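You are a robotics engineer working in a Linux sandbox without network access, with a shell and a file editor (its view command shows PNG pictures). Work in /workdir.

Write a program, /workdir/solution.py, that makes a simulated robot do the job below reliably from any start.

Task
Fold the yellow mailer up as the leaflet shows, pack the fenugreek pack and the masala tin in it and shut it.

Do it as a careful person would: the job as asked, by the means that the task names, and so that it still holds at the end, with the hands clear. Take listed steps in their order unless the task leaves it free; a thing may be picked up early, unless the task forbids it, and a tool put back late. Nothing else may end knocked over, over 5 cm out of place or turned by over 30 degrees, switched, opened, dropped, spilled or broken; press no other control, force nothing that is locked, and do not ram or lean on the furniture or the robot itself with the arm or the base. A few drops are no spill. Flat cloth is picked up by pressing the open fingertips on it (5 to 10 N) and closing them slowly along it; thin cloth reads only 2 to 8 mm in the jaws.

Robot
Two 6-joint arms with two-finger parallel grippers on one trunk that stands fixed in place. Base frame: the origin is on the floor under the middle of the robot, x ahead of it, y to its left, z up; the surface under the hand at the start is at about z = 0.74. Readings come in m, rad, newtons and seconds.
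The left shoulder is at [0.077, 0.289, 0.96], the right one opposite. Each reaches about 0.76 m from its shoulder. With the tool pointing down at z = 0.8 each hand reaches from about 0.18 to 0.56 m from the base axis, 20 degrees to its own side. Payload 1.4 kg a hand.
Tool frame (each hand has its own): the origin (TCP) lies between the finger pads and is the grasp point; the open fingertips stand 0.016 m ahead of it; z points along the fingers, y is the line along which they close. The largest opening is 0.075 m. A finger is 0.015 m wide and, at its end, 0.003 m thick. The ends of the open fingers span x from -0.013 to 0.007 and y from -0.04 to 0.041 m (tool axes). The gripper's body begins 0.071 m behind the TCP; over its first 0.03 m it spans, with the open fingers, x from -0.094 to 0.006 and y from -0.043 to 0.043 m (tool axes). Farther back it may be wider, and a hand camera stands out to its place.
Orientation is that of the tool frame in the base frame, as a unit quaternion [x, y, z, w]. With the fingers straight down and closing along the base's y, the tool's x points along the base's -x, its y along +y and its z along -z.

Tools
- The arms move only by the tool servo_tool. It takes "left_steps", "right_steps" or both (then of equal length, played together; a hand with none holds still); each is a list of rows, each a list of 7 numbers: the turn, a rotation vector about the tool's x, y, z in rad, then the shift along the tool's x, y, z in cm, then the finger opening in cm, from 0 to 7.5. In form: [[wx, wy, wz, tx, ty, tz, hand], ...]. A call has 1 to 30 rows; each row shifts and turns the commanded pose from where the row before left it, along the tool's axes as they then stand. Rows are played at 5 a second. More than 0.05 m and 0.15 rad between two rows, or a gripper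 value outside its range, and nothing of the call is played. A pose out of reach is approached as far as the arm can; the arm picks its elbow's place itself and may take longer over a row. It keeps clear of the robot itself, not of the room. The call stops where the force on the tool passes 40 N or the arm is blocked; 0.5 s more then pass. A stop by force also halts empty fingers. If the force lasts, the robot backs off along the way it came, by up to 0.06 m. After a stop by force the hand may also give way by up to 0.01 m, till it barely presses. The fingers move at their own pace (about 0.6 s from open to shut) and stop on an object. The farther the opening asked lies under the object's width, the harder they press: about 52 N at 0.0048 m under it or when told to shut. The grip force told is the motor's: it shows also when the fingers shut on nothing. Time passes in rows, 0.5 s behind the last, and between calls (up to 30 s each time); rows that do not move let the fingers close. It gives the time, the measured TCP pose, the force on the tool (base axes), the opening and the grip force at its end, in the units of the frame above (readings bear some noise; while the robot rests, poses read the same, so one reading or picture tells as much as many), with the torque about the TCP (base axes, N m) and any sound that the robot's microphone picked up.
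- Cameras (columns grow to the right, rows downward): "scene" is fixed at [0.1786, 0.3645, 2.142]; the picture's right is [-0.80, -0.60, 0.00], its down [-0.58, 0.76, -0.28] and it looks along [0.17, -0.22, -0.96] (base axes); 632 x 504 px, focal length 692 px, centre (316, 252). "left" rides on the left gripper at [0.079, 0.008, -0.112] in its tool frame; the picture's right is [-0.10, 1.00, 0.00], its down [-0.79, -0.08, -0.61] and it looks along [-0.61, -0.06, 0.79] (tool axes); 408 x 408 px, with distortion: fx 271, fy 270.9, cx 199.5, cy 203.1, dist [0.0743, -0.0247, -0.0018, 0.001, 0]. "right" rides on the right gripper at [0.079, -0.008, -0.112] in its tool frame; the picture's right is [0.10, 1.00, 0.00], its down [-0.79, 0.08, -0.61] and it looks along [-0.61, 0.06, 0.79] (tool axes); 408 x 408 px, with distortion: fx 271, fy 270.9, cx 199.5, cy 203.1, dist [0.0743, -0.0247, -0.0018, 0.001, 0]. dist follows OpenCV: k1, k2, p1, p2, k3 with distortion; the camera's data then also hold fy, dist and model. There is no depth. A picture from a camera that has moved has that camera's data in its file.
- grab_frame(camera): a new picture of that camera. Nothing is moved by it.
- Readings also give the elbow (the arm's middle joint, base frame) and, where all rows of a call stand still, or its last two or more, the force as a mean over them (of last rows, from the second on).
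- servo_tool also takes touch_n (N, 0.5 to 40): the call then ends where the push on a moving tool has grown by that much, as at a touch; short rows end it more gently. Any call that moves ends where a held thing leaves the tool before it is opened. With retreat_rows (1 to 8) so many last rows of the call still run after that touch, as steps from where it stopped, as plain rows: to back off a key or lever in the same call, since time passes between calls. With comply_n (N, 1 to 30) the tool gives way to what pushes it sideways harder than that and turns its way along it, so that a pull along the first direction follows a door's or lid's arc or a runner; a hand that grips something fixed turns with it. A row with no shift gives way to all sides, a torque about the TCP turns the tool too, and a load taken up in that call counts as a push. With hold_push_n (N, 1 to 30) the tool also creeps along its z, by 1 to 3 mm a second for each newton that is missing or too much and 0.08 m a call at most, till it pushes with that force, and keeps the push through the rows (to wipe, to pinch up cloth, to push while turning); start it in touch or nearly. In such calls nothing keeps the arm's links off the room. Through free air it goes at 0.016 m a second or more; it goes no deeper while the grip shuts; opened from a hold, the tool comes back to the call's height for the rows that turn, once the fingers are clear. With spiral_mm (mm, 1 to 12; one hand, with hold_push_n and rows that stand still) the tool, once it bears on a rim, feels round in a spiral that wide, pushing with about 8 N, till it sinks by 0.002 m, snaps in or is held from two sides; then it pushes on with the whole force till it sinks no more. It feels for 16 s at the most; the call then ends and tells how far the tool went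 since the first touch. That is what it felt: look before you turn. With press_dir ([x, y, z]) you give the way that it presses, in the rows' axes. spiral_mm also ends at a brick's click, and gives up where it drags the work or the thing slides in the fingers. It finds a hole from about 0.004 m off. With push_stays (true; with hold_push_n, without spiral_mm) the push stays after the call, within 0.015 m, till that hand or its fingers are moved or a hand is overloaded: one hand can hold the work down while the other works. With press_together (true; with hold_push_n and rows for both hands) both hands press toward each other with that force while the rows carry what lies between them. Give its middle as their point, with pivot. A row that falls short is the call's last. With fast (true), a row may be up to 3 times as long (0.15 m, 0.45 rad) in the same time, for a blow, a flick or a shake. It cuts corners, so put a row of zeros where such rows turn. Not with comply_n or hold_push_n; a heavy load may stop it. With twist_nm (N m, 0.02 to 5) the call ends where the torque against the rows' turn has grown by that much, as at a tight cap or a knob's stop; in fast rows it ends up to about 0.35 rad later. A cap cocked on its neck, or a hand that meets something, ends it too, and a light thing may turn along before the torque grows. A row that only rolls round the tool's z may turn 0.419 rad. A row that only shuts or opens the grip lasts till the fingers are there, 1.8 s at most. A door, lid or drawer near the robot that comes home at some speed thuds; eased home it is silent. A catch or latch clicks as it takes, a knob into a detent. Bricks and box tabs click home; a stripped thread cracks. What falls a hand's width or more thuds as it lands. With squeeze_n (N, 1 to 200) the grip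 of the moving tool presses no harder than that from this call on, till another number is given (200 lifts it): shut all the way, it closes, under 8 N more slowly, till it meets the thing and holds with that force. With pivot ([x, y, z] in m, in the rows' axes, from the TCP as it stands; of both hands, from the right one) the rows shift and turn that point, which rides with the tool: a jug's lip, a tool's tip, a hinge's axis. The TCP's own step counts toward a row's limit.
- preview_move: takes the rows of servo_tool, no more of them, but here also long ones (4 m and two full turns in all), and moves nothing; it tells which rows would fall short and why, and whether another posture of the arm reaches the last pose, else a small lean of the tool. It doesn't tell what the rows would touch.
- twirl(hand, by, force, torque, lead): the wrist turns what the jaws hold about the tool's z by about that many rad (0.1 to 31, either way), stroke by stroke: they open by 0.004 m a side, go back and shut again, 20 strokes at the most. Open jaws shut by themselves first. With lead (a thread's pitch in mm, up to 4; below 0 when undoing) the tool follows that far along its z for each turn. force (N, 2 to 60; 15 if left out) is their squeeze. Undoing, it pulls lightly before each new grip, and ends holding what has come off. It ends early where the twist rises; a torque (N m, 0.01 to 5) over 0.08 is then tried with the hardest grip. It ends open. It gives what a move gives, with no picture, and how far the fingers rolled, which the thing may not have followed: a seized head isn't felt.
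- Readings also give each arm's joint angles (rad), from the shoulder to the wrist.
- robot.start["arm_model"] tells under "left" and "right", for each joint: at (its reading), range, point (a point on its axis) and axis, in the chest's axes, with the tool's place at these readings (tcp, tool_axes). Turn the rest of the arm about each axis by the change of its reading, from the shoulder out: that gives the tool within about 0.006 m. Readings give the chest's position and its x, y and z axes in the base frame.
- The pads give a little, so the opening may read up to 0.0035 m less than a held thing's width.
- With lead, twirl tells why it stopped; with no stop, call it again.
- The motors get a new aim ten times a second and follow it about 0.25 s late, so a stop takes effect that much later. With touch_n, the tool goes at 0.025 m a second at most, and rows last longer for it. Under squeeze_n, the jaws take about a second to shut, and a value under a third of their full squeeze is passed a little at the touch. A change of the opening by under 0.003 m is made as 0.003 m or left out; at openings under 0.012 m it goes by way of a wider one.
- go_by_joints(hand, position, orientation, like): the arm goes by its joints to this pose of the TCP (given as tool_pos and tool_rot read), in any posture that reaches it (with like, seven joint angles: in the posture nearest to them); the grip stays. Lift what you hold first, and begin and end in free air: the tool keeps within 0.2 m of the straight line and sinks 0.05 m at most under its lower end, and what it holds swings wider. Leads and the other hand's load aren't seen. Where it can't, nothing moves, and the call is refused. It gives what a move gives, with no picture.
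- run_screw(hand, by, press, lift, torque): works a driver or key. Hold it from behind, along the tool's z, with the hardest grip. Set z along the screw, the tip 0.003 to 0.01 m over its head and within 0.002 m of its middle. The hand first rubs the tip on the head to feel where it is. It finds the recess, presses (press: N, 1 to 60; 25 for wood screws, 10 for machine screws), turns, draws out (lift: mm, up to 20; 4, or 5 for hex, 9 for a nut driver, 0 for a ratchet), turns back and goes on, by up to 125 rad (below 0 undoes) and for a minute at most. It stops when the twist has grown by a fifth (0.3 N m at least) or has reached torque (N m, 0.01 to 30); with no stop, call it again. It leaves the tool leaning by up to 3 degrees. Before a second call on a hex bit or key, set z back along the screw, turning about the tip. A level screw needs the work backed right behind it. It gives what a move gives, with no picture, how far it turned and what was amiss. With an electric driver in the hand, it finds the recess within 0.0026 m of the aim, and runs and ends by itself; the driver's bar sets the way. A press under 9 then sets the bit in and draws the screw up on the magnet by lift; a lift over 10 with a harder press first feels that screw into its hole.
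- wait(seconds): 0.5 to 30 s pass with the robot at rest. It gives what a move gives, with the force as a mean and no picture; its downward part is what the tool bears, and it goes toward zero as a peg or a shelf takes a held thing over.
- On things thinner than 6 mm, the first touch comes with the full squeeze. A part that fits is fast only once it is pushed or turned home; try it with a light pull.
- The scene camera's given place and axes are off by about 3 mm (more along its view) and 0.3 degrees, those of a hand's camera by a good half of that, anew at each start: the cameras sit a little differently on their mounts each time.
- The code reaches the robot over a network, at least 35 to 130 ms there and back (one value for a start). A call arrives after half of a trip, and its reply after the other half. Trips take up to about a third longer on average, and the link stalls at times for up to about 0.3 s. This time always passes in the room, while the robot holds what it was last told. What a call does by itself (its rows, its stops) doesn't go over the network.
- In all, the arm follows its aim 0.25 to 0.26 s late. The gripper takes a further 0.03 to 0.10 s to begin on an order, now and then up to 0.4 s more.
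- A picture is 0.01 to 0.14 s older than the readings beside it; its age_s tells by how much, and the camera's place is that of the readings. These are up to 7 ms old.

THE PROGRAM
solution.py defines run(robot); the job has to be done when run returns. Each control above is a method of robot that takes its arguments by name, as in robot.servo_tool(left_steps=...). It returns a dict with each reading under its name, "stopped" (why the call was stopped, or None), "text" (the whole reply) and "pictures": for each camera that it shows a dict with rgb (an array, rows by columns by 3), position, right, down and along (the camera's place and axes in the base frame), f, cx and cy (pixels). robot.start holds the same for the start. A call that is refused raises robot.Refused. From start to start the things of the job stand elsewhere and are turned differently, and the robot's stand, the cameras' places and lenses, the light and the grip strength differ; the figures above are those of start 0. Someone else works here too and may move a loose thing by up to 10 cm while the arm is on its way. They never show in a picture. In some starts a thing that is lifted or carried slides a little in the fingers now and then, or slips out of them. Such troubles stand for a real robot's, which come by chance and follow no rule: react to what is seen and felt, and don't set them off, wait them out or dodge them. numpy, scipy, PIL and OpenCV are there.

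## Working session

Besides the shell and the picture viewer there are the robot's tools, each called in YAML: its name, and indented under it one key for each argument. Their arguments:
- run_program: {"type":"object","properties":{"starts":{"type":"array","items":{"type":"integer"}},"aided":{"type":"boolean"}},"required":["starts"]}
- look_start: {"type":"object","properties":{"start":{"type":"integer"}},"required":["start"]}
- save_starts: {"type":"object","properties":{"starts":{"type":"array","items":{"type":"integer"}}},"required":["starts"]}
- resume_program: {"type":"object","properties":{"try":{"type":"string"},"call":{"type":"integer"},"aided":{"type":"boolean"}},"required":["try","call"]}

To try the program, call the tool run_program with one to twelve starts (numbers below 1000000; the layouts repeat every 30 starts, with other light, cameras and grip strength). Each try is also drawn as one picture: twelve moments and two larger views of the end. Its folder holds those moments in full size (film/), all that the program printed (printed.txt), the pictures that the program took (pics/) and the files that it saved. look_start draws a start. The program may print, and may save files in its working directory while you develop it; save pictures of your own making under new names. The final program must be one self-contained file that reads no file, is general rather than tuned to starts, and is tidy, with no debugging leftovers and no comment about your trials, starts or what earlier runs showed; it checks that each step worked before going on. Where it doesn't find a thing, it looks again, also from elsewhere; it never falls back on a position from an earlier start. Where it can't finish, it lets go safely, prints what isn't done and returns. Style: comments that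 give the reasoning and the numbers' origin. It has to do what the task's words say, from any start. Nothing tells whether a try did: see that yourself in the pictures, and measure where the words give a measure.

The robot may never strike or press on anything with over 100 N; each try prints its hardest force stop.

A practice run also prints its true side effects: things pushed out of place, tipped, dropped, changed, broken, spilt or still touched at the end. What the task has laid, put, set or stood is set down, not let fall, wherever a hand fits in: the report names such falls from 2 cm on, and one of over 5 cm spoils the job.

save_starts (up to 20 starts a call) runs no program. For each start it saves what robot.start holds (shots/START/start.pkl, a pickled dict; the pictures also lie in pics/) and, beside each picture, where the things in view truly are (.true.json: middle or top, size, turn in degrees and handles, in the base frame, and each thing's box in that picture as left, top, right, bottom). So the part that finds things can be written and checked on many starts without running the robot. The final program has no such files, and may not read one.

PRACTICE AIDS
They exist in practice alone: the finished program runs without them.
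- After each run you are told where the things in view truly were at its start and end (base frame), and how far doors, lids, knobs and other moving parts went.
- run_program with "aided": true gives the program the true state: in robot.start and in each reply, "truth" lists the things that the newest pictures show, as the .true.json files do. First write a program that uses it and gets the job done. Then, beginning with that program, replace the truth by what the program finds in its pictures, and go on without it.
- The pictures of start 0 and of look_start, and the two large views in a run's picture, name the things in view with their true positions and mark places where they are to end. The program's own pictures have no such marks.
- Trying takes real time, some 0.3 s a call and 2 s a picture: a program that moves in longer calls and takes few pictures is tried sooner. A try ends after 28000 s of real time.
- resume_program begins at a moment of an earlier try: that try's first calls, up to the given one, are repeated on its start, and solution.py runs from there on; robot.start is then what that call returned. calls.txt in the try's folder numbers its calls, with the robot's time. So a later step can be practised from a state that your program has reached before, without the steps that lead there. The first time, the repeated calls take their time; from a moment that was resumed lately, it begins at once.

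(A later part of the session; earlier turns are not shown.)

run_program:
  starts: [19,13,21,10,2,5]
  aided: true

```text
start 19: the program ran to its end; ended at 66 s after 58 calls; force stops 0; side effects: none; picture: runs/064_start19/film.png
truly, at the start (base frame, m): yellow mailer middle [0.354, 0.083, 0.741], turned -92.0 degrees; fenugreek pack middle [0.507, -0.314, 0.758], turned -88.0 degrees; yellow mailer inside top [0.358, 0.083, 0.743], turned -92.0 degrees; masala tin middle [0.413, -0.318, 0.758], turned -88.0 degrees; yellow mailer front wall middle [0.261, 0.086, 0.741], turned to 0.0 degrees (shut 90.0, open 0.0); yellow mailer right front ear middle [0.258, -0.042, 0.741], turned to -0.0 degrees (shut 90.0, open 0.0); yellow mailer right outer wall middle [0.35, -0.052, 0.741], turned to 0.0 degrees (shut 90.0, open 0.0); yellow mailer left front ear middle [0.266, 0.213, 0.741], turned to -0.0 degrees (shut 90.0, open 0.0); yellow mailer right inner wall middle [0.348, -0.121, 0.741], turned to 0.0 degrees (shut 90.0, open 0.0); yellow mailer right wall top middle [0.349, -0.087, 0.741], turned to 0.0 degrees (shut 90.0, open 0.0); yellow mailer left outer wall middle [0.358, 0.218, 0.741], turned to 0.0 degrees (shut 90.0, open 0.0); yellow mailer back wall middle [0.447, 0.08, 0.741], turned to -0.0 degrees (shut 90.0, open 0.0); bamboo board middle [0.46, -0.316, 0.744], turned -88.0 degrees; yellow mailer right back ear middle [0.442, -0.047, 0.741], turned to 0.0 degrees (shut 90.0, open 0.0); yellow mailer left wall top middle [0.359, 0.253, 0.741], turned to 0.0 degrees (shut 90.0, open 0.0); yellow mailer left back ear middle [0.45, 0.208, 0.741], turned to 0.0 degrees (shut 90.0, open 0.0)
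truly, at the end (base frame, m): yellow mailer middle [0.386, 0.014, 0.742], turned -85.0 degrees; fenugreek pack middle [0.507, -0.314, 0.758], turned -88.0 degrees; yellow mailer inside top [0.39, 0.014, 0.743], turned -85.0 degrees; masala tin middle [0.413, -0.318, 0.758], turned -88.0 degrees; yellow mailer right inner wall middle [0.402, -0.189, 0.742], turned to 0.0 degrees (shut 90.0, open 0.0); yellow mailer right front ear middle [0.305, -0.12, 0.742], turned to 0.0 degrees (shut 90.0, open 0.0); yellow mailer right wall top middle [0.4, -0.155, 0.742], turned to -0.0 degrees (shut 90.0, open 0.0); yellow mailer right outer wall middle [0.397, -0.121, 0.742], turned to -0.0 degrees (shut 90.0, open 0.0); bamboo board middle [0.46, -0.316, 0.744], turned -88.0 degrees; yellow mailer left inner wall middle [0.369, 0.217, 0.742], turned to 0.0 degrees (shut 90.0, open 0.0); yellow mailer right back ear middle [0.487, -0.105, 0.742], turned to 0.0 degrees (shut 90.0, open 0.0); yellow mailer left wall top middle [0.372, 0.183, 0.742], turned to 0.0 degrees (shut 90.0, open 0.0); yellow mailer front wall middle [0.293, 0.006, 0.742], turned to -0.0 degrees (shut 90.0, open 0.0); yellow mailer left front ear middle [0.284, 0.133, 0.742], turned to 0.0 degrees (shut 90.0, open 0.0); yellow mailer left outer wall middle [0.374, 0.149, 0.742], turned to -0.0 degrees (shut 90.0, open 0.0); yellow mailer back wall middle [0.478, 0.022, 0.742], turned to -0.0 degrees (shut 90.0, open 0.0)
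truly, parts that move: yellow mailer front wall turns from 90 (shut) to 0 (open) degrees: 0 at the start, 0 to 0 on the way, -0 at the end; yellow mailer right front ear turns from 90 (shut) to 0 (open) degrees: -0 at the start, -0 to -0 on the way, 0 at the end; yellow mailer right outer wall turns from 90 (shut) to 0 (open) degrees: 0 at the start, 0 to 0 on the way, -0 at the end; yellow mailer left front ear turns from 90 (shut) to 0 (open) degrees: -0 at the start, -0 to -0 on the way, 0 at the end; yellow mailer right inner wall turns from 90 (shut) to 0 (open) degrees: 0 at the start, 0 to 0 on the way, 0 at the end; yellow mailer right wall top turns from 90 (shut) to 0 (open) degrees: 0 at the start, 0 to 0 on the way, -0 at the end; yellow mailer left outer wall turns from 90 (shut) to 0 (open) degrees: 0 at the start, 0 to 0 on the way, -0 at the end; yellow mailer back wall turns from 90 (shut) to 0 (open) degrees: -0 at the start, -0 to -0 on the way, -0 at the end

start 13: the program crashed; ended at 4 s after 2 calls; force stops 0; side effects: none; picture: runs/064_start13/film.png
truly, at the start (base frame, m): yellow mailer middle [0.293, 0.253, 0.741], turned -91.0 degrees; fenugreek pack middle [0.415, -0.17, 0.758], turned 179.0 degrees; yellow mailer inside top [0.297, 0.253, 0.743], turned -91.0 degrees; masala tin middle [0.416, -0.076, 0.758], turned 179.0 degrees; yellow t-shirt middle [0.533, -0.391, 0.772], its own corners (two of the hem, then the upper outer ends) [[0.454, -0.395, 0.741], [0.526, -0.387, 0.741], [0.582, -0.489, 0.741], [0.478, -0.314, 0.741]], the middle of its top edge [0.617, -0.414, 0.745], 21% lying open; yellow mailer back wall middle [0.386, 0.252, 0.741], turned to -0.0 degrees (shut 90.0, open 0.0); yellow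 mailer front wall middle [0.2, 0.255, 0.741], turned to 0.0 degrees (shut 90.0, open 0.0); yellow mailer left outer wall middle [0.296, 0.388, 0.741], turned to 0.0 degrees (shut 90.0, open 0.0); yellow mailer right outer wall middle [0.291, 0.118, 0.741], turned to 0.0 degrees (shut 90.0, open 0.0); yellow mailer left back ear middle [0.387, 0.379, 0.741], turned to 0.0 degrees (shut 90.0, open 0.0); yellow mailer left front ear middle [0.204, 0.383, 0.741], turned to -0.0 degrees (shut 90.0, open 0.0); yellow mailer right back ear middle [0.382, 0.124, 0.741], turned to 0.0 degrees (shut 90.0, open 0.0); yellow mailer left wall top middle [0.296, 0.423, 0.741], turned to 0.0 degrees (shut 90.0, open 0.0); yellow mailer right front ear middle [0.199, 0.128, 0.741], turned to -0.0 degrees (shut 90.0, open 0.0); yellow mailer lid middle [0.478, 0.25, 0.741], turned to -0.0 degrees (shut 90.0, open 0.0); yellow mailer right wall top middle [0.29, 0.084, 0.741], turned to 0.0 degrees (shut 90.0, open 0.0)
truly, at the end (base frame, m): yellow mailer middle [0.293, 0.253, 0.741], turned -91.0 degrees; fenugreek pack middle [0.415, -0.17, 0.758], turned 179.0 degrees; yellow mailer inside top [0.297, 0.253, 0.743], turned -91.0 degrees; masala tin middle [0.416, -0.076, 0.758], turned 179.0 degrees; yellow mailer back wall middle [0.386, 0.252, 0.741], turned to -0.0 degrees (shut 90.0, open 0.0); yellow mailer front wall middle [0.2, 0.255, 0.741], turned to 0.0 degrees (shut 90.0, open 0.0); yellow mailer left outer wall middle [0.296, 0.388, 0.741], turned to 0.0 degrees (shut 90.0, open 0.0); yellow mailer right outer wall middle [0.291, 0.118, 0.741], turned to 0.0 degrees (shut 90.0, open 0.0); yellow mailer left back ear middle [0.387, 0.379, 0.741], turned to 0.0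 degrees (shut 90.0, open 0.0); yellow mailer left front ear middle [0.204, 0.383, 0.741], turned to -0.0 degrees (shut 90.0, open 0.0); yellow mailer right back ear middle [0.382, 0.124, 0.741], turned to 0.0 degrees (shut 90.0, open 0.0); yellow mailer left wall top middle [0.296, 0.423, 0.741], turned to 0.0 degrees (shut 90.0, open 0.0); yellow mailer right front ear middle [0.199, 0.128, 0.741], turned to -0.0 degrees (shut 90.0, open 0.0); yellow mailer lid middle [0.478, 0.25, 0.741], turned to -0.0 degrees (shut 90.0, open 0.0); yellow mailer right wall top middle [0.29, 0.084, 0.741], turned to 0.0 degrees (shut 90.0, open 0.0); yellow mailer left inner wall middle [0.297, 0.458, 0.741], turned to 0.0 degrees (shut 90.0, open 0.0)
truly, parts that move: yellow mailer back wall turns from 90 (shut) to 0 (open) degrees: -0 at the start, -0 to -0 on the way, -0 at the end; yellow mailer front wall turns from 90 (shut) to 0 (open) degrees: 0 at the start, 0 to 0 on the way, 0 at the end; yellow mailer left outer wall turns from 90 (shut) to 0 (open) degrees: 0 at the start, 0 to 0 on the way, 0 at the end; yellow mailer right outer wall turns from 90 (shut) to 0 (open) degrees: 0 at the start, 0 to 0 on the way, 0 at the end; yellow mailer left back ear turns from 90 (shut) to 0 (open) degrees: 0 at the start, 0 to 0 on the way, 0 at the end; yellow mailer left front ear turns from 90 (shut) to 0 (open) degrees: -0 at the start, -0 to -0 on the way, -0 at the end; yellow mailer right back ear turns from 90 (shut) to 0 (open) degrees: 0 at the start, 0 to 0 on the way, 0 at the end; yellow mailer left wall top turns from 90 (shut) to 0 (open) degrees: 0 at the start, 0 to 0 on the way, 0 at the end
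Traceback (most recent call last):
  File "solution.py", line 1372, in run
    try: main(g)
         ~~~~^^^
  File "solution.py", line 1389, in main
    g.get_bearings()
    ~~~~~~~~~~~~~~^^
  File "solution.py", line 1106, in get_bearings
    self.perch(hand, [self.box], 560, flat(lattice((230, -420), (700, 520), 60)) + TABLE * Z)
    ~~~~~~~~~~^^^^^^^^^^^^^^^^^^^^^^^^^^^^^^^^^^^^^^^^^^^^^^^^^^^^^^^^^^^^^^^^^^^^^^^^^^^^^^^
  File "solution.py", line 1090, in perch
    pose = poses[good[cost.argmin()]]
                      ~~~~~~~~~~~^^
ValueError: attempt to get argmin of an empty sequence

start 21: the program ran to its end; ended at 142 s after 88 calls; force stops 0; side effects: none; picture: runs/064_start21/film.png
truly, at the start (base frame, m): yellow mailer middle [0.5, 0.269, 0.741], turned -87.0 degrees; fenugreek pack middle [0.585, -0.163, 0.758], turned -146.0 degrees; yellow mailer inside top [0.504, 0.269, 0.743], turned -87.0 degrees; masala tin middle [0.532, -0.085, 0.758], turned -146.0 degrees; yellow mailer front wall middle [0.407, 0.264, 0.741], turned to 0.0 degrees (shut 90.0, open 0.0); yellow mailer right front ear middle [0.415, 0.137, 0.741], turned to -0.0 degrees (shut 90.0, open 0.0); yellow mailer left front ear middle [0.402, 0.391, 0.741], turned to -0.0 degrees (shut 90.0, open 0.0); yellow mailer right outer wall middle [0.507, 0.134, 0.741], turned to 0.0 degrees (shut 90.0, open 0.0); yellow mailer left outer wall middle [0.494, 0.403, 0.741], turned to 0.0 degrees (shut 90.0, open 0.0); yellow mailer right wall top middle [0.508, 0.099, 0.741], turned to 0.0 degrees (shut 90.0, open 0.0); yellow mailer left wall top middle [0.492, 0.438, 0.741], turned to 0.0 degrees (shut 90.0, open 0.0); yellow mailer right inner wall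 middle [0.51, 0.065, 0.741], turned to 0.0 degrees (shut 90.0, open 0.0); yellow mailer left inner wall middle [0.49, 0.472, 0.741], turned to 0.0 degrees (shut 90.0, open 0.0); yellow mailer back wall middle [0.593, 0.273, 0.741], turned to -0.0 degrees (shut 90.0, open 0.0); yellow mailer right back ear middle [0.598, 0.146, 0.741], turned to 0.0 degrees (shut 90.0, open 0.0); yellow mailer left back ear middle [0.586, 0.4, 0.741], turned to 0.0 degrees (shut 90.0, open 0.0)
truly, at the end (base frame, m): yellow mailer middle [0.413, 0.221, 0.742], turned -88.0 degrees; fenugreek pack middle [0.585, -0.163, 0.758], turned -146.0 degrees; yellow mailer inside top [0.417, 0.221, 0.743], turned -88.0 degrees; masala tin middle [0.532, -0.085, 0.758], turned -146.0 degrees; yellow mailer left inner wall middle [0.404, 0.425, 0.742], turned to -0.0 degrees (shut 90.0, open 0.0); yellow mailer left front ear middle [0.315, 0.344, 0.742], turned to 0.0 degrees (shut 90.0, open 0.0); yellow mailer left wall top middle [0.405, 0.39, 0.742], turned to -0.0 degrees (shut 90.0, open 0.0); yellow mailer left outer wall middle [0.407, 0.355, 0.742], turned to 0.0 degrees (shut 90.0, open 0.0); yellow mailer right inner wall middle [0.421, 0.017, 0.742], turned to -0.0 degrees (shut 90.0, open 0.0); yellow mailer right front ear middle [0.326, 0.089, 0.742], turned to 0.0 degrees (shut 90.0, open 0.0); yellow mailer right wall top middle [0.42, 0.051, 0.742], turned to -0.0 degrees (shut 90.0, open 0.0); yellow mailer right outer wall middle [0.418, 0.086, 0.742], turned to 0.0 degrees (shut 90.0, open 0.0); yellow mailer left back ear middle [0.499, 0.352, 0.742], turned to 0.0 degrees (shut 90.0, open 0.0); bamboo board middle [0.558, -0.124, 0.744], turned -146.0 degrees; yellow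 mailer front wall middle [0.32, 0.217, 0.742], turned to 0.2 degrees (shut 90.0, open 0.0); yellow mailer right back ear middle [0.51, 0.097, 0.742], turned to 0.0 degrees (shut 90.0, open 0.0)
truly, parts that move: yellow mailer front wall turns from 90 (shut) to 0 (open) degrees: 0 at the start, 0 to 0.2 on the way, 0.2 at the end; yellow mailer right front ear turns from 90 (shut) to 0 (open) degrees: -0 at the start, -0 to -0 on the way, 0 at the end; yellow mailer left front ear turns from 90 (shut) to 0 (open) degrees: -0 at the start, -0 to -0 on the way, 0 at the end; yellow mailer right outer wall turns from 90 (shut) to 0 (open) degrees: 0 at the start, 0 to 0 on the way, 0 at the end; yellow mailer left outer wall turns from 90 (shut) to 0 (open) degrees: 0 at the start, 0 to 0 on the way, 0 at the end; yellow mailer right wall top turns from 90 (shut) to 0 (open) degrees: 0 at the start, 0 to 0 on the way, -0 at the end; yellow mailer left wall top turns from 90 (shut) to 0 (open) degrees: 0 at the start, 0 to 0 on the way, -0 at the end; yellow mailer right inner wall turns from 90 (shut) to 0 (open) degrees: 0 at the start, 0 to 0 on the way, -0 at the end

start 10: the program ran to its end; ended at 290 s after 139 calls; force stops 0; side effects: none; picture: runs/064_start10/film.png
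truly, at the start (base frame, m): yellow mailer middle [0.498, 0.187, 0.741], turned -65.0 degrees; fenugreek pack middle [0.527, -0.17, 0.758], turned -81.0 degrees; yellow mailer inside top [0.501, 0.188, 0.743], turned -65.0 degrees; masala tin middle [0.434, -0.185, 0.758], turned -81.0 degrees; yellow mailer left inner wall middle [0.411, 0.371, 0.741], turned to 0.0 degrees (shut 90.0, open 0.0); yellow mailer left wall top middle [0.425, 0.34, 0.741], turned to 0.0 degrees (shut 90.0, open 0.0); yellow mailer left front ear middle [0.36, 0.263, 0.741], turned to -0.0 degrees (shut 90.0, open 0.0); yellow mailer left outer wall middle [0.44, 0.309, 0.741], turned to 0.0 degrees (shut 90.0, open 0.0); yellow mailer left back ear middle [0.526, 0.341, 0.741], turned to 0.0 degrees (shut 90.0, open 0.0); bamboo board middle [0.48, -0.177, 0.744], turned -81.0 degrees
truly, at the end (base frame, m): yellow mailer middle [0.526, 0.225, 0.741], turned -16.0 degrees; fenugreek pack middle [0.527, -0.17, 0.758], turned -81.0 degrees; yellow mailer inside top [0.528, 0.229, 0.743], turned -16.0 degrees; masala tin middle [0.434, -0.185, 0.758], turned -81.0 degrees; yellow mailer left back ear middle [0.429, 0.348, 0.742], turned to 1.3 degrees (shut 90.0, open 0.0); yellow mailer left inner wall middle [0.33, 0.281, 0.742], turned to 0.0 degrees (shut 90.0, open 0.0); yellow mailer left lid wing middle [0.466, 0.435, 0.742], turned to 1.4 degrees (shut 90.0, open 0.0); yellow mailer left wall top middle [0.363, 0.272, 0.742], turned to 0.1 degrees (shut 90.0, open 0.0); yellow mailer left outer wall middle [0.397, 0.262, 0.742], turned to 0.2 degrees (shut 90.0, open 0.0); bamboo board middle [0.48, -0.177, 0.744], turned -81.0 degrees; yellow mailer left front ear middle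 [0.381, 0.18, 0.762], turned to 0.0 degrees (shut 90.0, open 0.0); yellow mailer front wall middle [0.503, 0.144, 0.763], turned to 43.4 degrees (shut 90.0, open 0.0); yellow mailer lid middle [0.577, 0.402, 0.742], turned to -0.0 degrees (shut 90.0, open 0.0); yellow mailer back wall middle [0.552, 0.315, 0.742], turned to 0.0 degrees (shut 90.0, open 0.0); yellow mailer tuck flap middle [0.601, 0.487, 0.741], turned to 0.0 degrees (shut 90.0, open 0.0); yellow mailer right front ear middle [0.626, 0.11, 0.762], turned to 0.0 degrees (shut 90.0, open 0.0)
truly, parts that move: yellow mailer left inner wall turns from 90 (shut) to 0 (open) degrees: 0 at the start, 0 to 0 on the way, 0 at the end; yellow mailer left wall top turns from 90 (shut) to 0 (open) degrees: 0 at the start, 0 to 0.1 on the way, 0.1 at the end; yellow mailer left front ear turns from 90 (shut) to 0 (open) degrees: -0 at the start, -0 to -0 on the way, 0 at the end; yellow mailer left outer wall turns from 90 (shut) to 0 (open) degrees: 0 at the start, 0 to 0.7 on the way, 0.2 at the end; yellow mailer left back ear turns from 90 (shut) to 0 (open) degrees: 0 at the start, 0 to 1.4 on the way, 1.3 at the end; yellow mailer right front ear turns from 90 (shut) to 0 (open) degrees: -0 at the start, -0 to -0 on the way, 0 at the end; yellow mailer front wall turns from 90 (shut) to 0 (open) degrees: 0 at the start, 0 to 77.1 on the way, 43.4 at the end; yellow mailer right wall top turns from 90 (shut) to 0 (open) degrees: 0 at the start, 0 to 0 on the way, -0 at the end

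start 2: the program crashed; ended at 4 s after 2 calls; force stops 0; side effects: none; picture: runs/064_start2/film.png
truly, at the start (base frame, m): yellow mailer middle [0.307, 0.238, 0.741], turned -115.0 degrees; fenugreek pack middle [0.392, -0.155, 0.758], turned 115.0 degrees; yellow mailer inside top [0.311, 0.236, 0.743], turned -115.0 degrees; masala tin middle [0.477, -0.115, 0.758], turned 115.0 degrees; yellow mailer back wall middle [0.392, 0.198, 0.741], turned to -0.0 degrees (shut 90.0, open 0.0); yellow mailer left outer wall middle [0.364, 0.36, 0.741], turned to 0.0 degrees (shut 90.0, open 0.0); yellow mailer left back ear middle [0.444, 0.315, 0.741], turned to 0.0 degrees (shut 90.0, open 0.0); yellow mailer front wall middle [0.223, 0.277, 0.741], turned to 0.0 degrees (shut 90.0, open 0.0); yellow mailer left wall top middle [0.379, 0.392, 0.741], turned to 0.0 degrees (shut 90.0, open 0.0); yellow mailer left front ear middle [0.278, 0.392, 0.741], turned to -0.0 degrees (shut 90.0, open 0.0); yellow mailer lid middle [0.474, 0.16, 0.741], turned to -0.0 degrees (shut 90.0, open 0.0); yellow mailer right outer wall middle [0.25, 0.116, 0.741], turned to 0.0 degrees (shut 90.0, open 0.0); yellow mailer left inner wall middle [0.394, 0.423, 0.741], turned to 0.0 degrees (shut 90.0, open 0.0); yellow mailer right back ear middle [0.336, 0.084, 0.741], turned to 0.0 degrees (shut 90.0, open 0.0); yellow mailer left lid wing middle [0.524, 0.264, 0.741], turned to 0.0 degrees (shut 90.0, open 0.0); yellow mailer right front ear middle [0.17, 0.161, 0.741], turned to -0.0 degrees (shut 90.0, open 0.0)
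truly, at the end (base frame, m): yellow mailer middle [0.307, 0.238, 0.741], turned -115.0 degrees; fenugreek pack middle [0.392, -0.155, 0.758], turned 115.0 degrees; yellow mailer inside top [0.311, 0.236, 0.743], turned -115.0 degrees; masala tin middle [0.477, -0.115, 0.758], turned 115.0 degrees; yellow mailer back wall middle [0.392, 0.198, 0.741], turned to -0.0 degrees (shut 90.0, open 0.0); yellow mailer left outer wall middle [0.364, 0.36, 0.741], turned to 0.0 degrees (shut 90.0, open 0.0); yellow mailer left back ear middle [0.444, 0.315, 0.741], turned to 0.0 degrees (shut 90.0, open 0.0); yellow mailer front wall middle [0.223, 0.277, 0.741], turned to 0.0 degrees (shut 90.0, open 0.0); yellow mailer left wall top middle [0.379, 0.392, 0.741], turned to 0.0 degrees (shut 90.0, open 0.0); yellow mailer left front ear middle [0.278, 0.392, 0.741], turned to -0.0 degrees (shut 90.0, open 0.0); yellow mailer lid middle [0.474, 0.16, 0.741], turned to -0.0 degrees (shut 90.0, open 0.0); yellow mailer right outer wall middle [0.25, 0.116, 0.741], turned to 0.0 degrees (shut 90.0, open 0.0); yellow mailer left inner wall middle [0.394, 0.423, 0.741], turned to 0.0 degrees (shut 90.0, open 0.0); yellow mailer right back ear middle [0.336, 0.084, 0.741], turned to 0.0 degrees (shut 90.0, open 0.0); yellow mailer left lid wing middle [0.524, 0.264, 0.741], turned to 0.0 degrees (shut 90.0, open 0.0); yellow t-shirt middle [0.533, -0.39, 0.772], its own corners (two of the hem, then the upper outer ends) [[0.454, -0.395, 0.741], [0.526, -0.387, 0.741], [0.582, -0.489, 0.741], [0.478, -0.313, 0.741]], the middle of its top edge [0.617, -0.414, 0.745], 21% lying open
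truly, parts that move: yellow mailer back wall turns from 90 (shut) to 0 (open) degrees: -0 at the start, -0 to -0 on the way, -0 at the end; yellow mailer left outer wall turns from 90 (shut) to 0 (open) degrees: 0 at the start, 0 to 0 on the way, 0 at the end; yellow mailer left back ear turns from 90 (shut) to 0 (open) degrees: 0 at the start, 0 to 0 on the way, 0 at the end; yellow mailer front wall turns from 90 (shut) to 0 (open) degrees: 0 at the start, 0 to 0 on the way, 0 at the end; yellow mailer left wall top turns from 90 (shut) to 0 (open) degrees: 0 at the start, 0 to 0 on the way, 0 at the end; yellow mailer left front ear turns from 90 (shut) to 0 (open) degrees: -0 at the start, -0 to -0 on the way, -0 at the end; yellow mailer lid turns from 90 (shut) to 0 (open) degrees: -0 at the start, -0 to -0 on the way, -0 at the end; yellow mailer right outer wall turns from 90 (shut) to 0 (open) degrees: 0 at the start, 0 to 0 on the way, 0 at the end
Traceback (most recent call last):
  File "solution.py", line 1372, in run
    try: main(g)
         ~~~~^^^
  File "solution.py", line 1389, in main
    g.get_bearings()
    ~~~~~~~~~~~~~~^^
  File "solution.py", line 1106, in get_bearings
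    self.perch(hand, [self.box], 560, flat(lattice((230, -420), (700, 520), 60)) + TABLE * Z)
    ~~~~~~~~~~^^^^^^^^^^^^^^^^^^^^^^^^^^^^^^^^^^^^^^^^^^^^^^^^^^^^^^^^^^^^^^^^^^^^^^^^^^^^^^^
  File "solution.py", line 1090, in perch
    pose = poses[good[cost.argmin()]]
                      ~~~~~~~~~~~^^
ValueError: attempt to get argmin of an empty sequence

start 5: the program ran to its end; ended at 127 s after 72 calls; force stops 0; side effects: none; picture: runs/064_start5/film.png
truly, at the start (base frame, m): yellow mailer middle [0.369, 0.042, 0.741], turned -112.0 degrees; fenugreek pack middle [0.512, -0.346, 0.758], turned -109.0 degrees; yellow mailer inside top [0.373, 0.04, 0.743], turned -112.0 degrees; masala tin middle [0.423, -0.316, 0.758], turned -109.0 degrees; yellow mailer front wall middle [0.283, 0.076, 0.741], turned to 0.0 degrees (shut 90.0, open 0.0); yellow mailer right front ear middle [0.237, -0.043, 0.741], turned to -0.0 degrees (shut 90.0, open 0.0); yellow mailer right outer wall middle [0.32, -0.084, 0.741], turned to 0.0 degrees (shut 90.0, open 0.0); yellow mailer left front ear middle [0.331, 0.194, 0.741], turned to -0.0 degrees (shut 90.0, open 0.0); yellow mailer right wall top middle [0.307, -0.116, 0.741], turned to 0.0 degrees (shut 90.0, open 0.0); yellow mailer left outer wall middle [0.419, 0.167, 0.741], turned to 0.0 degrees (shut 90.0, open 0.0); yellow mailer back wall middle [0.456, 0.008, 0.741], turned to -0.0 degrees (shut 90.0, open 0.0); yellow mailer right inner wall middle [0.294, -0.148, 0.741], turned to 0.0 degrees (shut 90.0, open 0.0); yellow mailer right back ear middle [0.408, -0.11, 0.741], turned to 0.0 degrees (shut 90.0, open 0.0); yellow mailer left wall top middle [0.432, 0.2, 0.741], turned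 to 0.0 degrees (shut 90.0, open 0.0); yellow mailer left back ear middle [0.502, 0.126, 0.741], turned to 0.0 degrees (shut 90.0, open 0.0); yellow mailer left inner wall middle [0.445, 0.232, 0.741], turned to 0.0 degrees (shut 90.0, open 0.0)
truly, at the end (base frame, m): yellow mailer middle [0.377, 0.032, 0.742], turned -110.0 degrees; fenugreek pack middle [0.512, -0.346, 0.758], turned -109.0 degrees; yellow mailer inside top [0.38, 0.031, 0.743], turned -110.0 degrees; masala tin middle [0.423, -0.316, 0.758], turned -109.0 degrees; yellow mailer left front ear middle [0.335, 0.183, 0.751], turned to 0.0 degrees (shut 90.0, open 0.0); yellow mailer right inner wall middle [0.307, -0.16, 0.742], turned to -0.0 degrees (shut 90.0, open 0.0); yellow mailer right wall top middle [0.319, -0.127, 0.742], turned to -0.0 degrees (shut 90.0, open 0.0); yellow mailer left inner wall middle [0.446, 0.224, 0.742], turned to -0.0 degrees (shut 90.0, open 0.0); yellow mailer left wall top middle [0.434, 0.192, 0.742], turned to -0.0 degrees (shut 90.0, open 0.0); yellow mailer left outer wall middle [0.422, 0.159, 0.742], turned to 0.1 degrees (shut 90.0, open 0.0); yellow mailer right outer wall middle [0.331, -0.095, 0.742], turned to 0.0 degrees (shut 90.0, open 0.0); bamboo board middle [0.467, -0.331, 0.744], turned -109.0 degrees; yellow mailer right front ear middle [0.249, -0.057, 0.751], turned to 0.0 degrees (shut 90.0, open 0.0); yellow mailer right back ear middle [0.42, -0.119, 0.742], turned to 0.0 degrees (shut 90.0, open 0.0); yellow mailer front wall middle [0.291, 0.063, 0.752], turned to 19.0 degrees (shut 90.0, open 0.0); yellow mailer left back ear middle [0.506, 0.121, 0.742], turned to 0.0 degrees (shut 90.0, open 0.0)
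truly, parts that move: yellow mailer front wall turns from 90 (shut) to 0 (open) degrees: 0 at the start, 0 to 48.1 on the way, 19 at the end; yellow mailer right front ear turns from 90 (shut) to 0 (open) degrees: -0 at the start, -0 to -0 on the way, 0 at the end; yellow mailer right outer wall turns from 90 (shut) to 0 (open) degrees: 0 at the start, 0 to 0.2 on the way, 0 at the end; yellow mailer left front ear turns from 90 (shut) to 0 (open) degrees: -0 at the start, -0 to -0 on the way, 0 at the end; yellow mailer right wall top turns from 90 (shut) to 0 (open) degrees: 0 at the start, 0 to 0 on the way, -0 at the end; yellow mailer left outer wall turns from 90 (shut) to 0 (open) degrees: 0 at the start, 0 to 0.1 on the way, 0.1 at the end; yellow mailer back wall turns from 90 (shut) to 0 (open) degrees: -0 at the start, -0 to -0 on the way, -0 at the end; yellow mailer right inner wall turns from 90 (shut) to 0 (open) degrees: 0 at the start, 0 to 0 on the way, -0 at the end
```

```bash
cd /workdir; for s in 19 21 10 5; do echo "## $s"; cat runs/064_start$s/out.txt | cut -c1-130 | head -42; done
```

```text
## 19
8 look l [ 1.  -0.9  2.1 -1.3  2.2  0.8] sd5.4 56/80 [1.4 0.2 5. ]
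9 look r [-0.2  2.  -2.1 -1.6 -1.3  1.5] sd4.3 64/96 [ 1.9 -0.7  0.2]
9 == t=12 [354.  83. -92.] B(-3 6 -0)
edge 188.0
-- front wall not lifted 0
plan 1.79 left room 33 [-60 -88 14 h-176 l-12,20]
14 settle [[2,5,2],[4,3,2],[0,-1,0]]
16 !! ["left hand out of reach, approached as far as the arm can: row 2 (row 2: the arm would meet the robot's body; short by 0.00
TROUBLE the left arm was stopped: None
17 !! ["left hand out of reach, approached as far as the arm can: row 1 (row 1: the arm would meet the robot's body; short by 0.00
21 == t=24 [356.  90. -93.] B(-7 2 -1)
-- front wall not lifted 1
plan 1.74 left room 33 [-60 -88 14 h-176 l-12,20]
22 !! ["left hand out of reach, approached as far as the arm can: row 8 (row 8: the arm would meet the robot's body; short by 0.01
TROUBLE the left arm was stopped: None
28 == t=32 [356.  85. -92.] B(5 0 1)
-- front wall not lifted 2
plan 1.77 left room 33 [-60 -88 14 h-176 l-12,20]
35 settle [[-7,16,0],[-5,7,2],[4,-9,2],[1,-3,2],[0,1,2]]
37 !! ["left hand out of reach, approached as far as the arm can: row 2 (row 2: the arm would meet the robot's body; short by 0.00
TROUBLE the left arm was stopped: None
43 == t=49 [365.  85. -93.] B(-0 9 -1)
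-- front wall not lifted 3
plan 1.65 left room 33 [-60 -88 14 h-176 l-12,20]
50 settle [[56,26,-3],[35,21,2],[-79,-7,-23],[-5,3,4],[4,2,4]]
52 !! ["left hand out of reach, approached as far as the arm can: row 1 (row 1: the arm would meet the robot's body; short by 0.01
TROUBLE the left arm was stopped: None
58 == t=66 [386.  14. -85.] B(53 17 3)
TROUBLE front wall not lifted
## 21
8 look l [-2.6 -1.2 -0.9  2.1 -2.3 -0.3] sd5.3 51/67 [0. 0. 0.]
9 look r [-1.6 -3.5 -3.6  4.8  0.9 -2.6] sd5.5 30/32 [0.3 0.8 1.8]
9 == t=11 [500. 269. -87.] B(7 4 1)
edge 288.0
-- front wall not lifted 0
drag [500. 269. -87.] [400. 200. -87.]
12 look l [-0.3  3.1  1.4 -0.8 -1.5 -1.2] sd0.5 79/130 [0. 0. 0.]
19 look l [-0.2 -3.  -0.6  3.7  2.5 -3.3] sd2.1 133/155 [0. 0. 0.]
20 == t=27 [410. 225. -89.] B(-24 11 -2)
plan 1.33 left room 43 [-35 -88 14 h-176 l-12,20]
22 look l [-0.1  1.1  0.8 -1.1 -1.4 -0.9] sd5.7 41/68 [0. 0. 0.]
26 settle [[0,4,3],[1,4,2],[1,3,2],[0,0,1]]
36 look l [-0.5 -1.2 -0.   3.4 -0.9  1.9] sd3.3 73/101 [0. 0. 0.]
37 == t=55 [409. 224. -88.] 
-- front wall not lifted 1
plan 1.36 left room 43 [-35 -88 14 h-176 l-12,20]
39 look l [ 0.2  0.7  0.6 -1.4  0.2 -1. ] sd5.7 38/70 [0. 0. 0.]
43 settle [[1,5,3],[-1,1,2],[1,1,2],[-1,0,0]]
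53 look l [-0.  -0.5 -0.7  1.8 -0.2  1. ] sd4.4 65/92 [0. 0. 0.]
54 == t=84 [410. 223. -88.] 
-- front wall not lifted 2
plan 1.35 left room 43 [-35 -88 14 h-176 l-12,20]
56 look l [ 0.1  0.7  0.4 -1.8  0.1 -1. ] sd5.7 38/66 [0. 0. 0.]
59 settle [[1,4,3],[-1,1,1],[0,1,1]]
69 look l [ 0.2 -0.5 -0.6  1.8  1.1  1.7] sd4.4 62/92 [0. 0. 0.]
70 == t=112 [410. 222. -88.] 
-- front wall not lifted 3
plan 1.35 left room 43 [-35 -88 14 h-176 l-12,20]
72 look l [ 0.1  0.7  0.3 -1.6 -0.3 -0.9] sd5.7 38/72 [0. 0. 0.]
77 settle [[1,4,4],[1,2,2],[1,2,2],[-1,-1,-2],[1,-1,-1]]
87 look l [ 0.2 -0.3 -0.5  2.3  0.7  0.8] sd4.4 68/93 [0. 0. 0.]
88 == t=142 [413. 221. -88.] B(1 3 0)
TROUBLE front wall not lifted
## 10
8 look l [ 0.1 -0.2  3.9 -0.7  0.4  0.1] sd2.7 70/103 [0. 0. 0.]
9 look r [ 0.3 -1.3  0.4  0.5 -0.2  0.7] sd5.6 35/36 [ 1.3  2.3 -1.7]
9 == t=12 [498. 187. -65.] B(2 -8 -1)
edge 300.0
-- front wall not lifted 0
drag [498. 187. -65.] [420. 160. -65.]
12 look l [ 0.3 -0.4 -0.6  2.6 -0.9 -2. ] sd0.9 65/99 [0. 0. 0.]
19 look l [-0.2  0.1 -0.3 -3.   2.2 -0.9] sd2.2 96/146 [0. 0. 0.]
20 == t=26 [427. 169. -65.] B(-5 10 0)
plan 1.96 left room 33 [-60 -88 14 h-176 l-12,20]
22 look l [-1.4  1.3  0.1 -0.6 -0.1  4.8] sd1.0 72/93 [0. 0. 0.]
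27 settle [[3,4,2],[3,3,1],[-2,-2,0],[-1,-1,0],[-1,-1,0]]
31 l -64 -94 7 F 0 -4 16 w58 FW=12
32 l -63 -84 22 F -1 -2 18 w58 FW=43
33 l -63 -89 29 F 1 -1 3 w74 FW=16
38 look l [ 1.2 -1.6 -0.2  1.2  1.3 -4.3] sd2.2 93/138 [0. 0. 0.]
39 == t=56 [427. 169. -65.] 
-- front wall not lifted 1
plan 1.93 left room 29 [-60 -86 14 h-176 l-12,20]
41 look l [-0.1  1.3  0.2 -0.9 -1.9  3.7] sd2.3 64/105 [0. 0. 0.]
46 settle [[3,4,2],[3,3,1],[1,1,1],[-2,-1,-1],[-1,-1,0]]
50 l -63 -90 7 F -0 -2 17 w61 FW=28
51 l -62 -82 21 F -2 -3 16 w56 FW=60
52 l -61 -89 30 F -1 -2 3 w75 FW=27
56 look l [ 0.3 -1.1 -0.2  1.7  2.2 -3.5] sd2.3 77/127 [0. 0. 0.]
57 == t=86 [427. 168. -65.] 
-- front wall not lifted 2
plan 1.89 left room 27 [-60 -82 14 h-176 l-12,20]
59 look l [-0.6  0.5  0.3 -0.9 -2.4  1.8] sd2.3 64/98 [0. 0. 0.]
64 settle [[2,3,3],[3,2,2],[2,1,2],[-1,-1,0],[-2,-2,-1]]
68 l -65 -89 5 F -1 -1 15 w49 B(-1 -3 1) FW=45
69 l -65 -80 16 F -3 -3 15 w48 B(-1 -3 1) FW=77
70 l -63 -89 28 F 2 1 3 w75 B(-1 -3 1) FW=38
74 look l [ 0.6 -0.7  0.3  0.9 -1.6 -2.8] sd2.2 88/128 [0. 0. 0.]
75 == t=118 [425. 167. -64.] B(0 -2 1)
-- front wall not up 0
plan 1.83 right room 18 [-130 15 2 h-90 l-0,5] [70 -115 19 h0 l11,-40]
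77 look l [-0.2  2.3  1.1  0.8  3.2  2.1] sd1.3 49/66 [0. 0. 0.]
83 r 75 -28 11 F 2 -7 3 w0 B(2 27 10) FW=76
85 r 77 -98 90 F -2 3 -1 w0 B(2 28 10) FW=43
90 look l [ 0.  -2.3 -1.3 -0.4 -2.1 -2.3] sd2.2 120/144 [0. 0. 0.]
91 == t=159 [451. 178. -54.] B(2 28 10)
## 5
8 look l [-0.2 -2.9  1.7  3.9  5.  -1.3] sd3.4 75/80 [0. 0. 0.]
9 look r [ 3.1  2.7  3.1 -5.1  0.1 -2.1] sd3.5 77/134 [0. 0. 0.]
9 == t=12 [ 369.   42. -112.] B(3 -2 0)
edge 244.0
-- front wall not lifted 0
plan 2.00 right room 43 [35 -88 14 h-4 l12,20]
11 look r [-0.8  0.7 -0.5 -0.8 -6.2  3.2] sd4.6 56/78 [-1.3 -1.1  0.9]
16 r 36 -92 8 F 3 -3 17 w64 FW=12
17 r 32 -83 26 F 3 -3 18 w55 FW=3
22 look l [-1.  -0.6  0.1  0.3  2.6 -0.8] sd3.4 72/80 [0. 0. 0.]
23 == t=38 [ 371.   39. -111.] B(2 3 1)
-- front wall not lifted 1
plan 2.00 right room 43 [35 -88 14 h-4 l12,20]
29 settle [[-3,0,-1],[-2,0,2],[-1,-1,2],[0,0,1]]
32 r 37 -92 -1 F 1 -0 20 w68 FW=5
33 r 37 -91 8 F 2 -3 17 w67 FW=17
34 r 33 -82 25 F 3 -3 16 w53 FW=5
39 look l [-0.6 -0.5  0.1  0.3  0.2  0.7] sd3.5 71/75 [0. 0. 0.]
40 == t=68 [ 373.   35. -110.] B(3 3 1)
-- front wall not lifted 2
plan 2.00 right room 43 [35 -88 14 h-4 l12,20]
47 settle [[-3,0,0],[-3,1,2],[-2,0,2],[3,0,0],[3,-1,-1]]
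51 r 39 -92 7 F 3 -3 17 w64 FW=18
52 r 35 -82 24 F 3 -4 17 w53 FW=4
57 look l [ 0.   0.1 -0.2 -1.5  1.2  0.4] sd3.5 71/75 [0. 0. 0.]
58 == t=100 [ 376.   34. -110.] B(-0 3 -0)
-- front wall not lifted 3
plan 2.00 right room 43 [35 -88 14 h-4 l12,20]
65 r 38 -92 6 F 3 -3 17 w64 FW=16
66 r 34 -84 27 F 4 -4 17 w58 FW=48
67 r 33 -89 35 F -2 0 4 w74 FW=19
71 look l [ 0.  -0.1 -0.1  0.6  2.  -0.9] sd3.7 63/68 [0. 0. 0.]
72 == t=126 [ 377.   32. -110.] B(2 2 -0)
TROUBLE front wall not lifted
```

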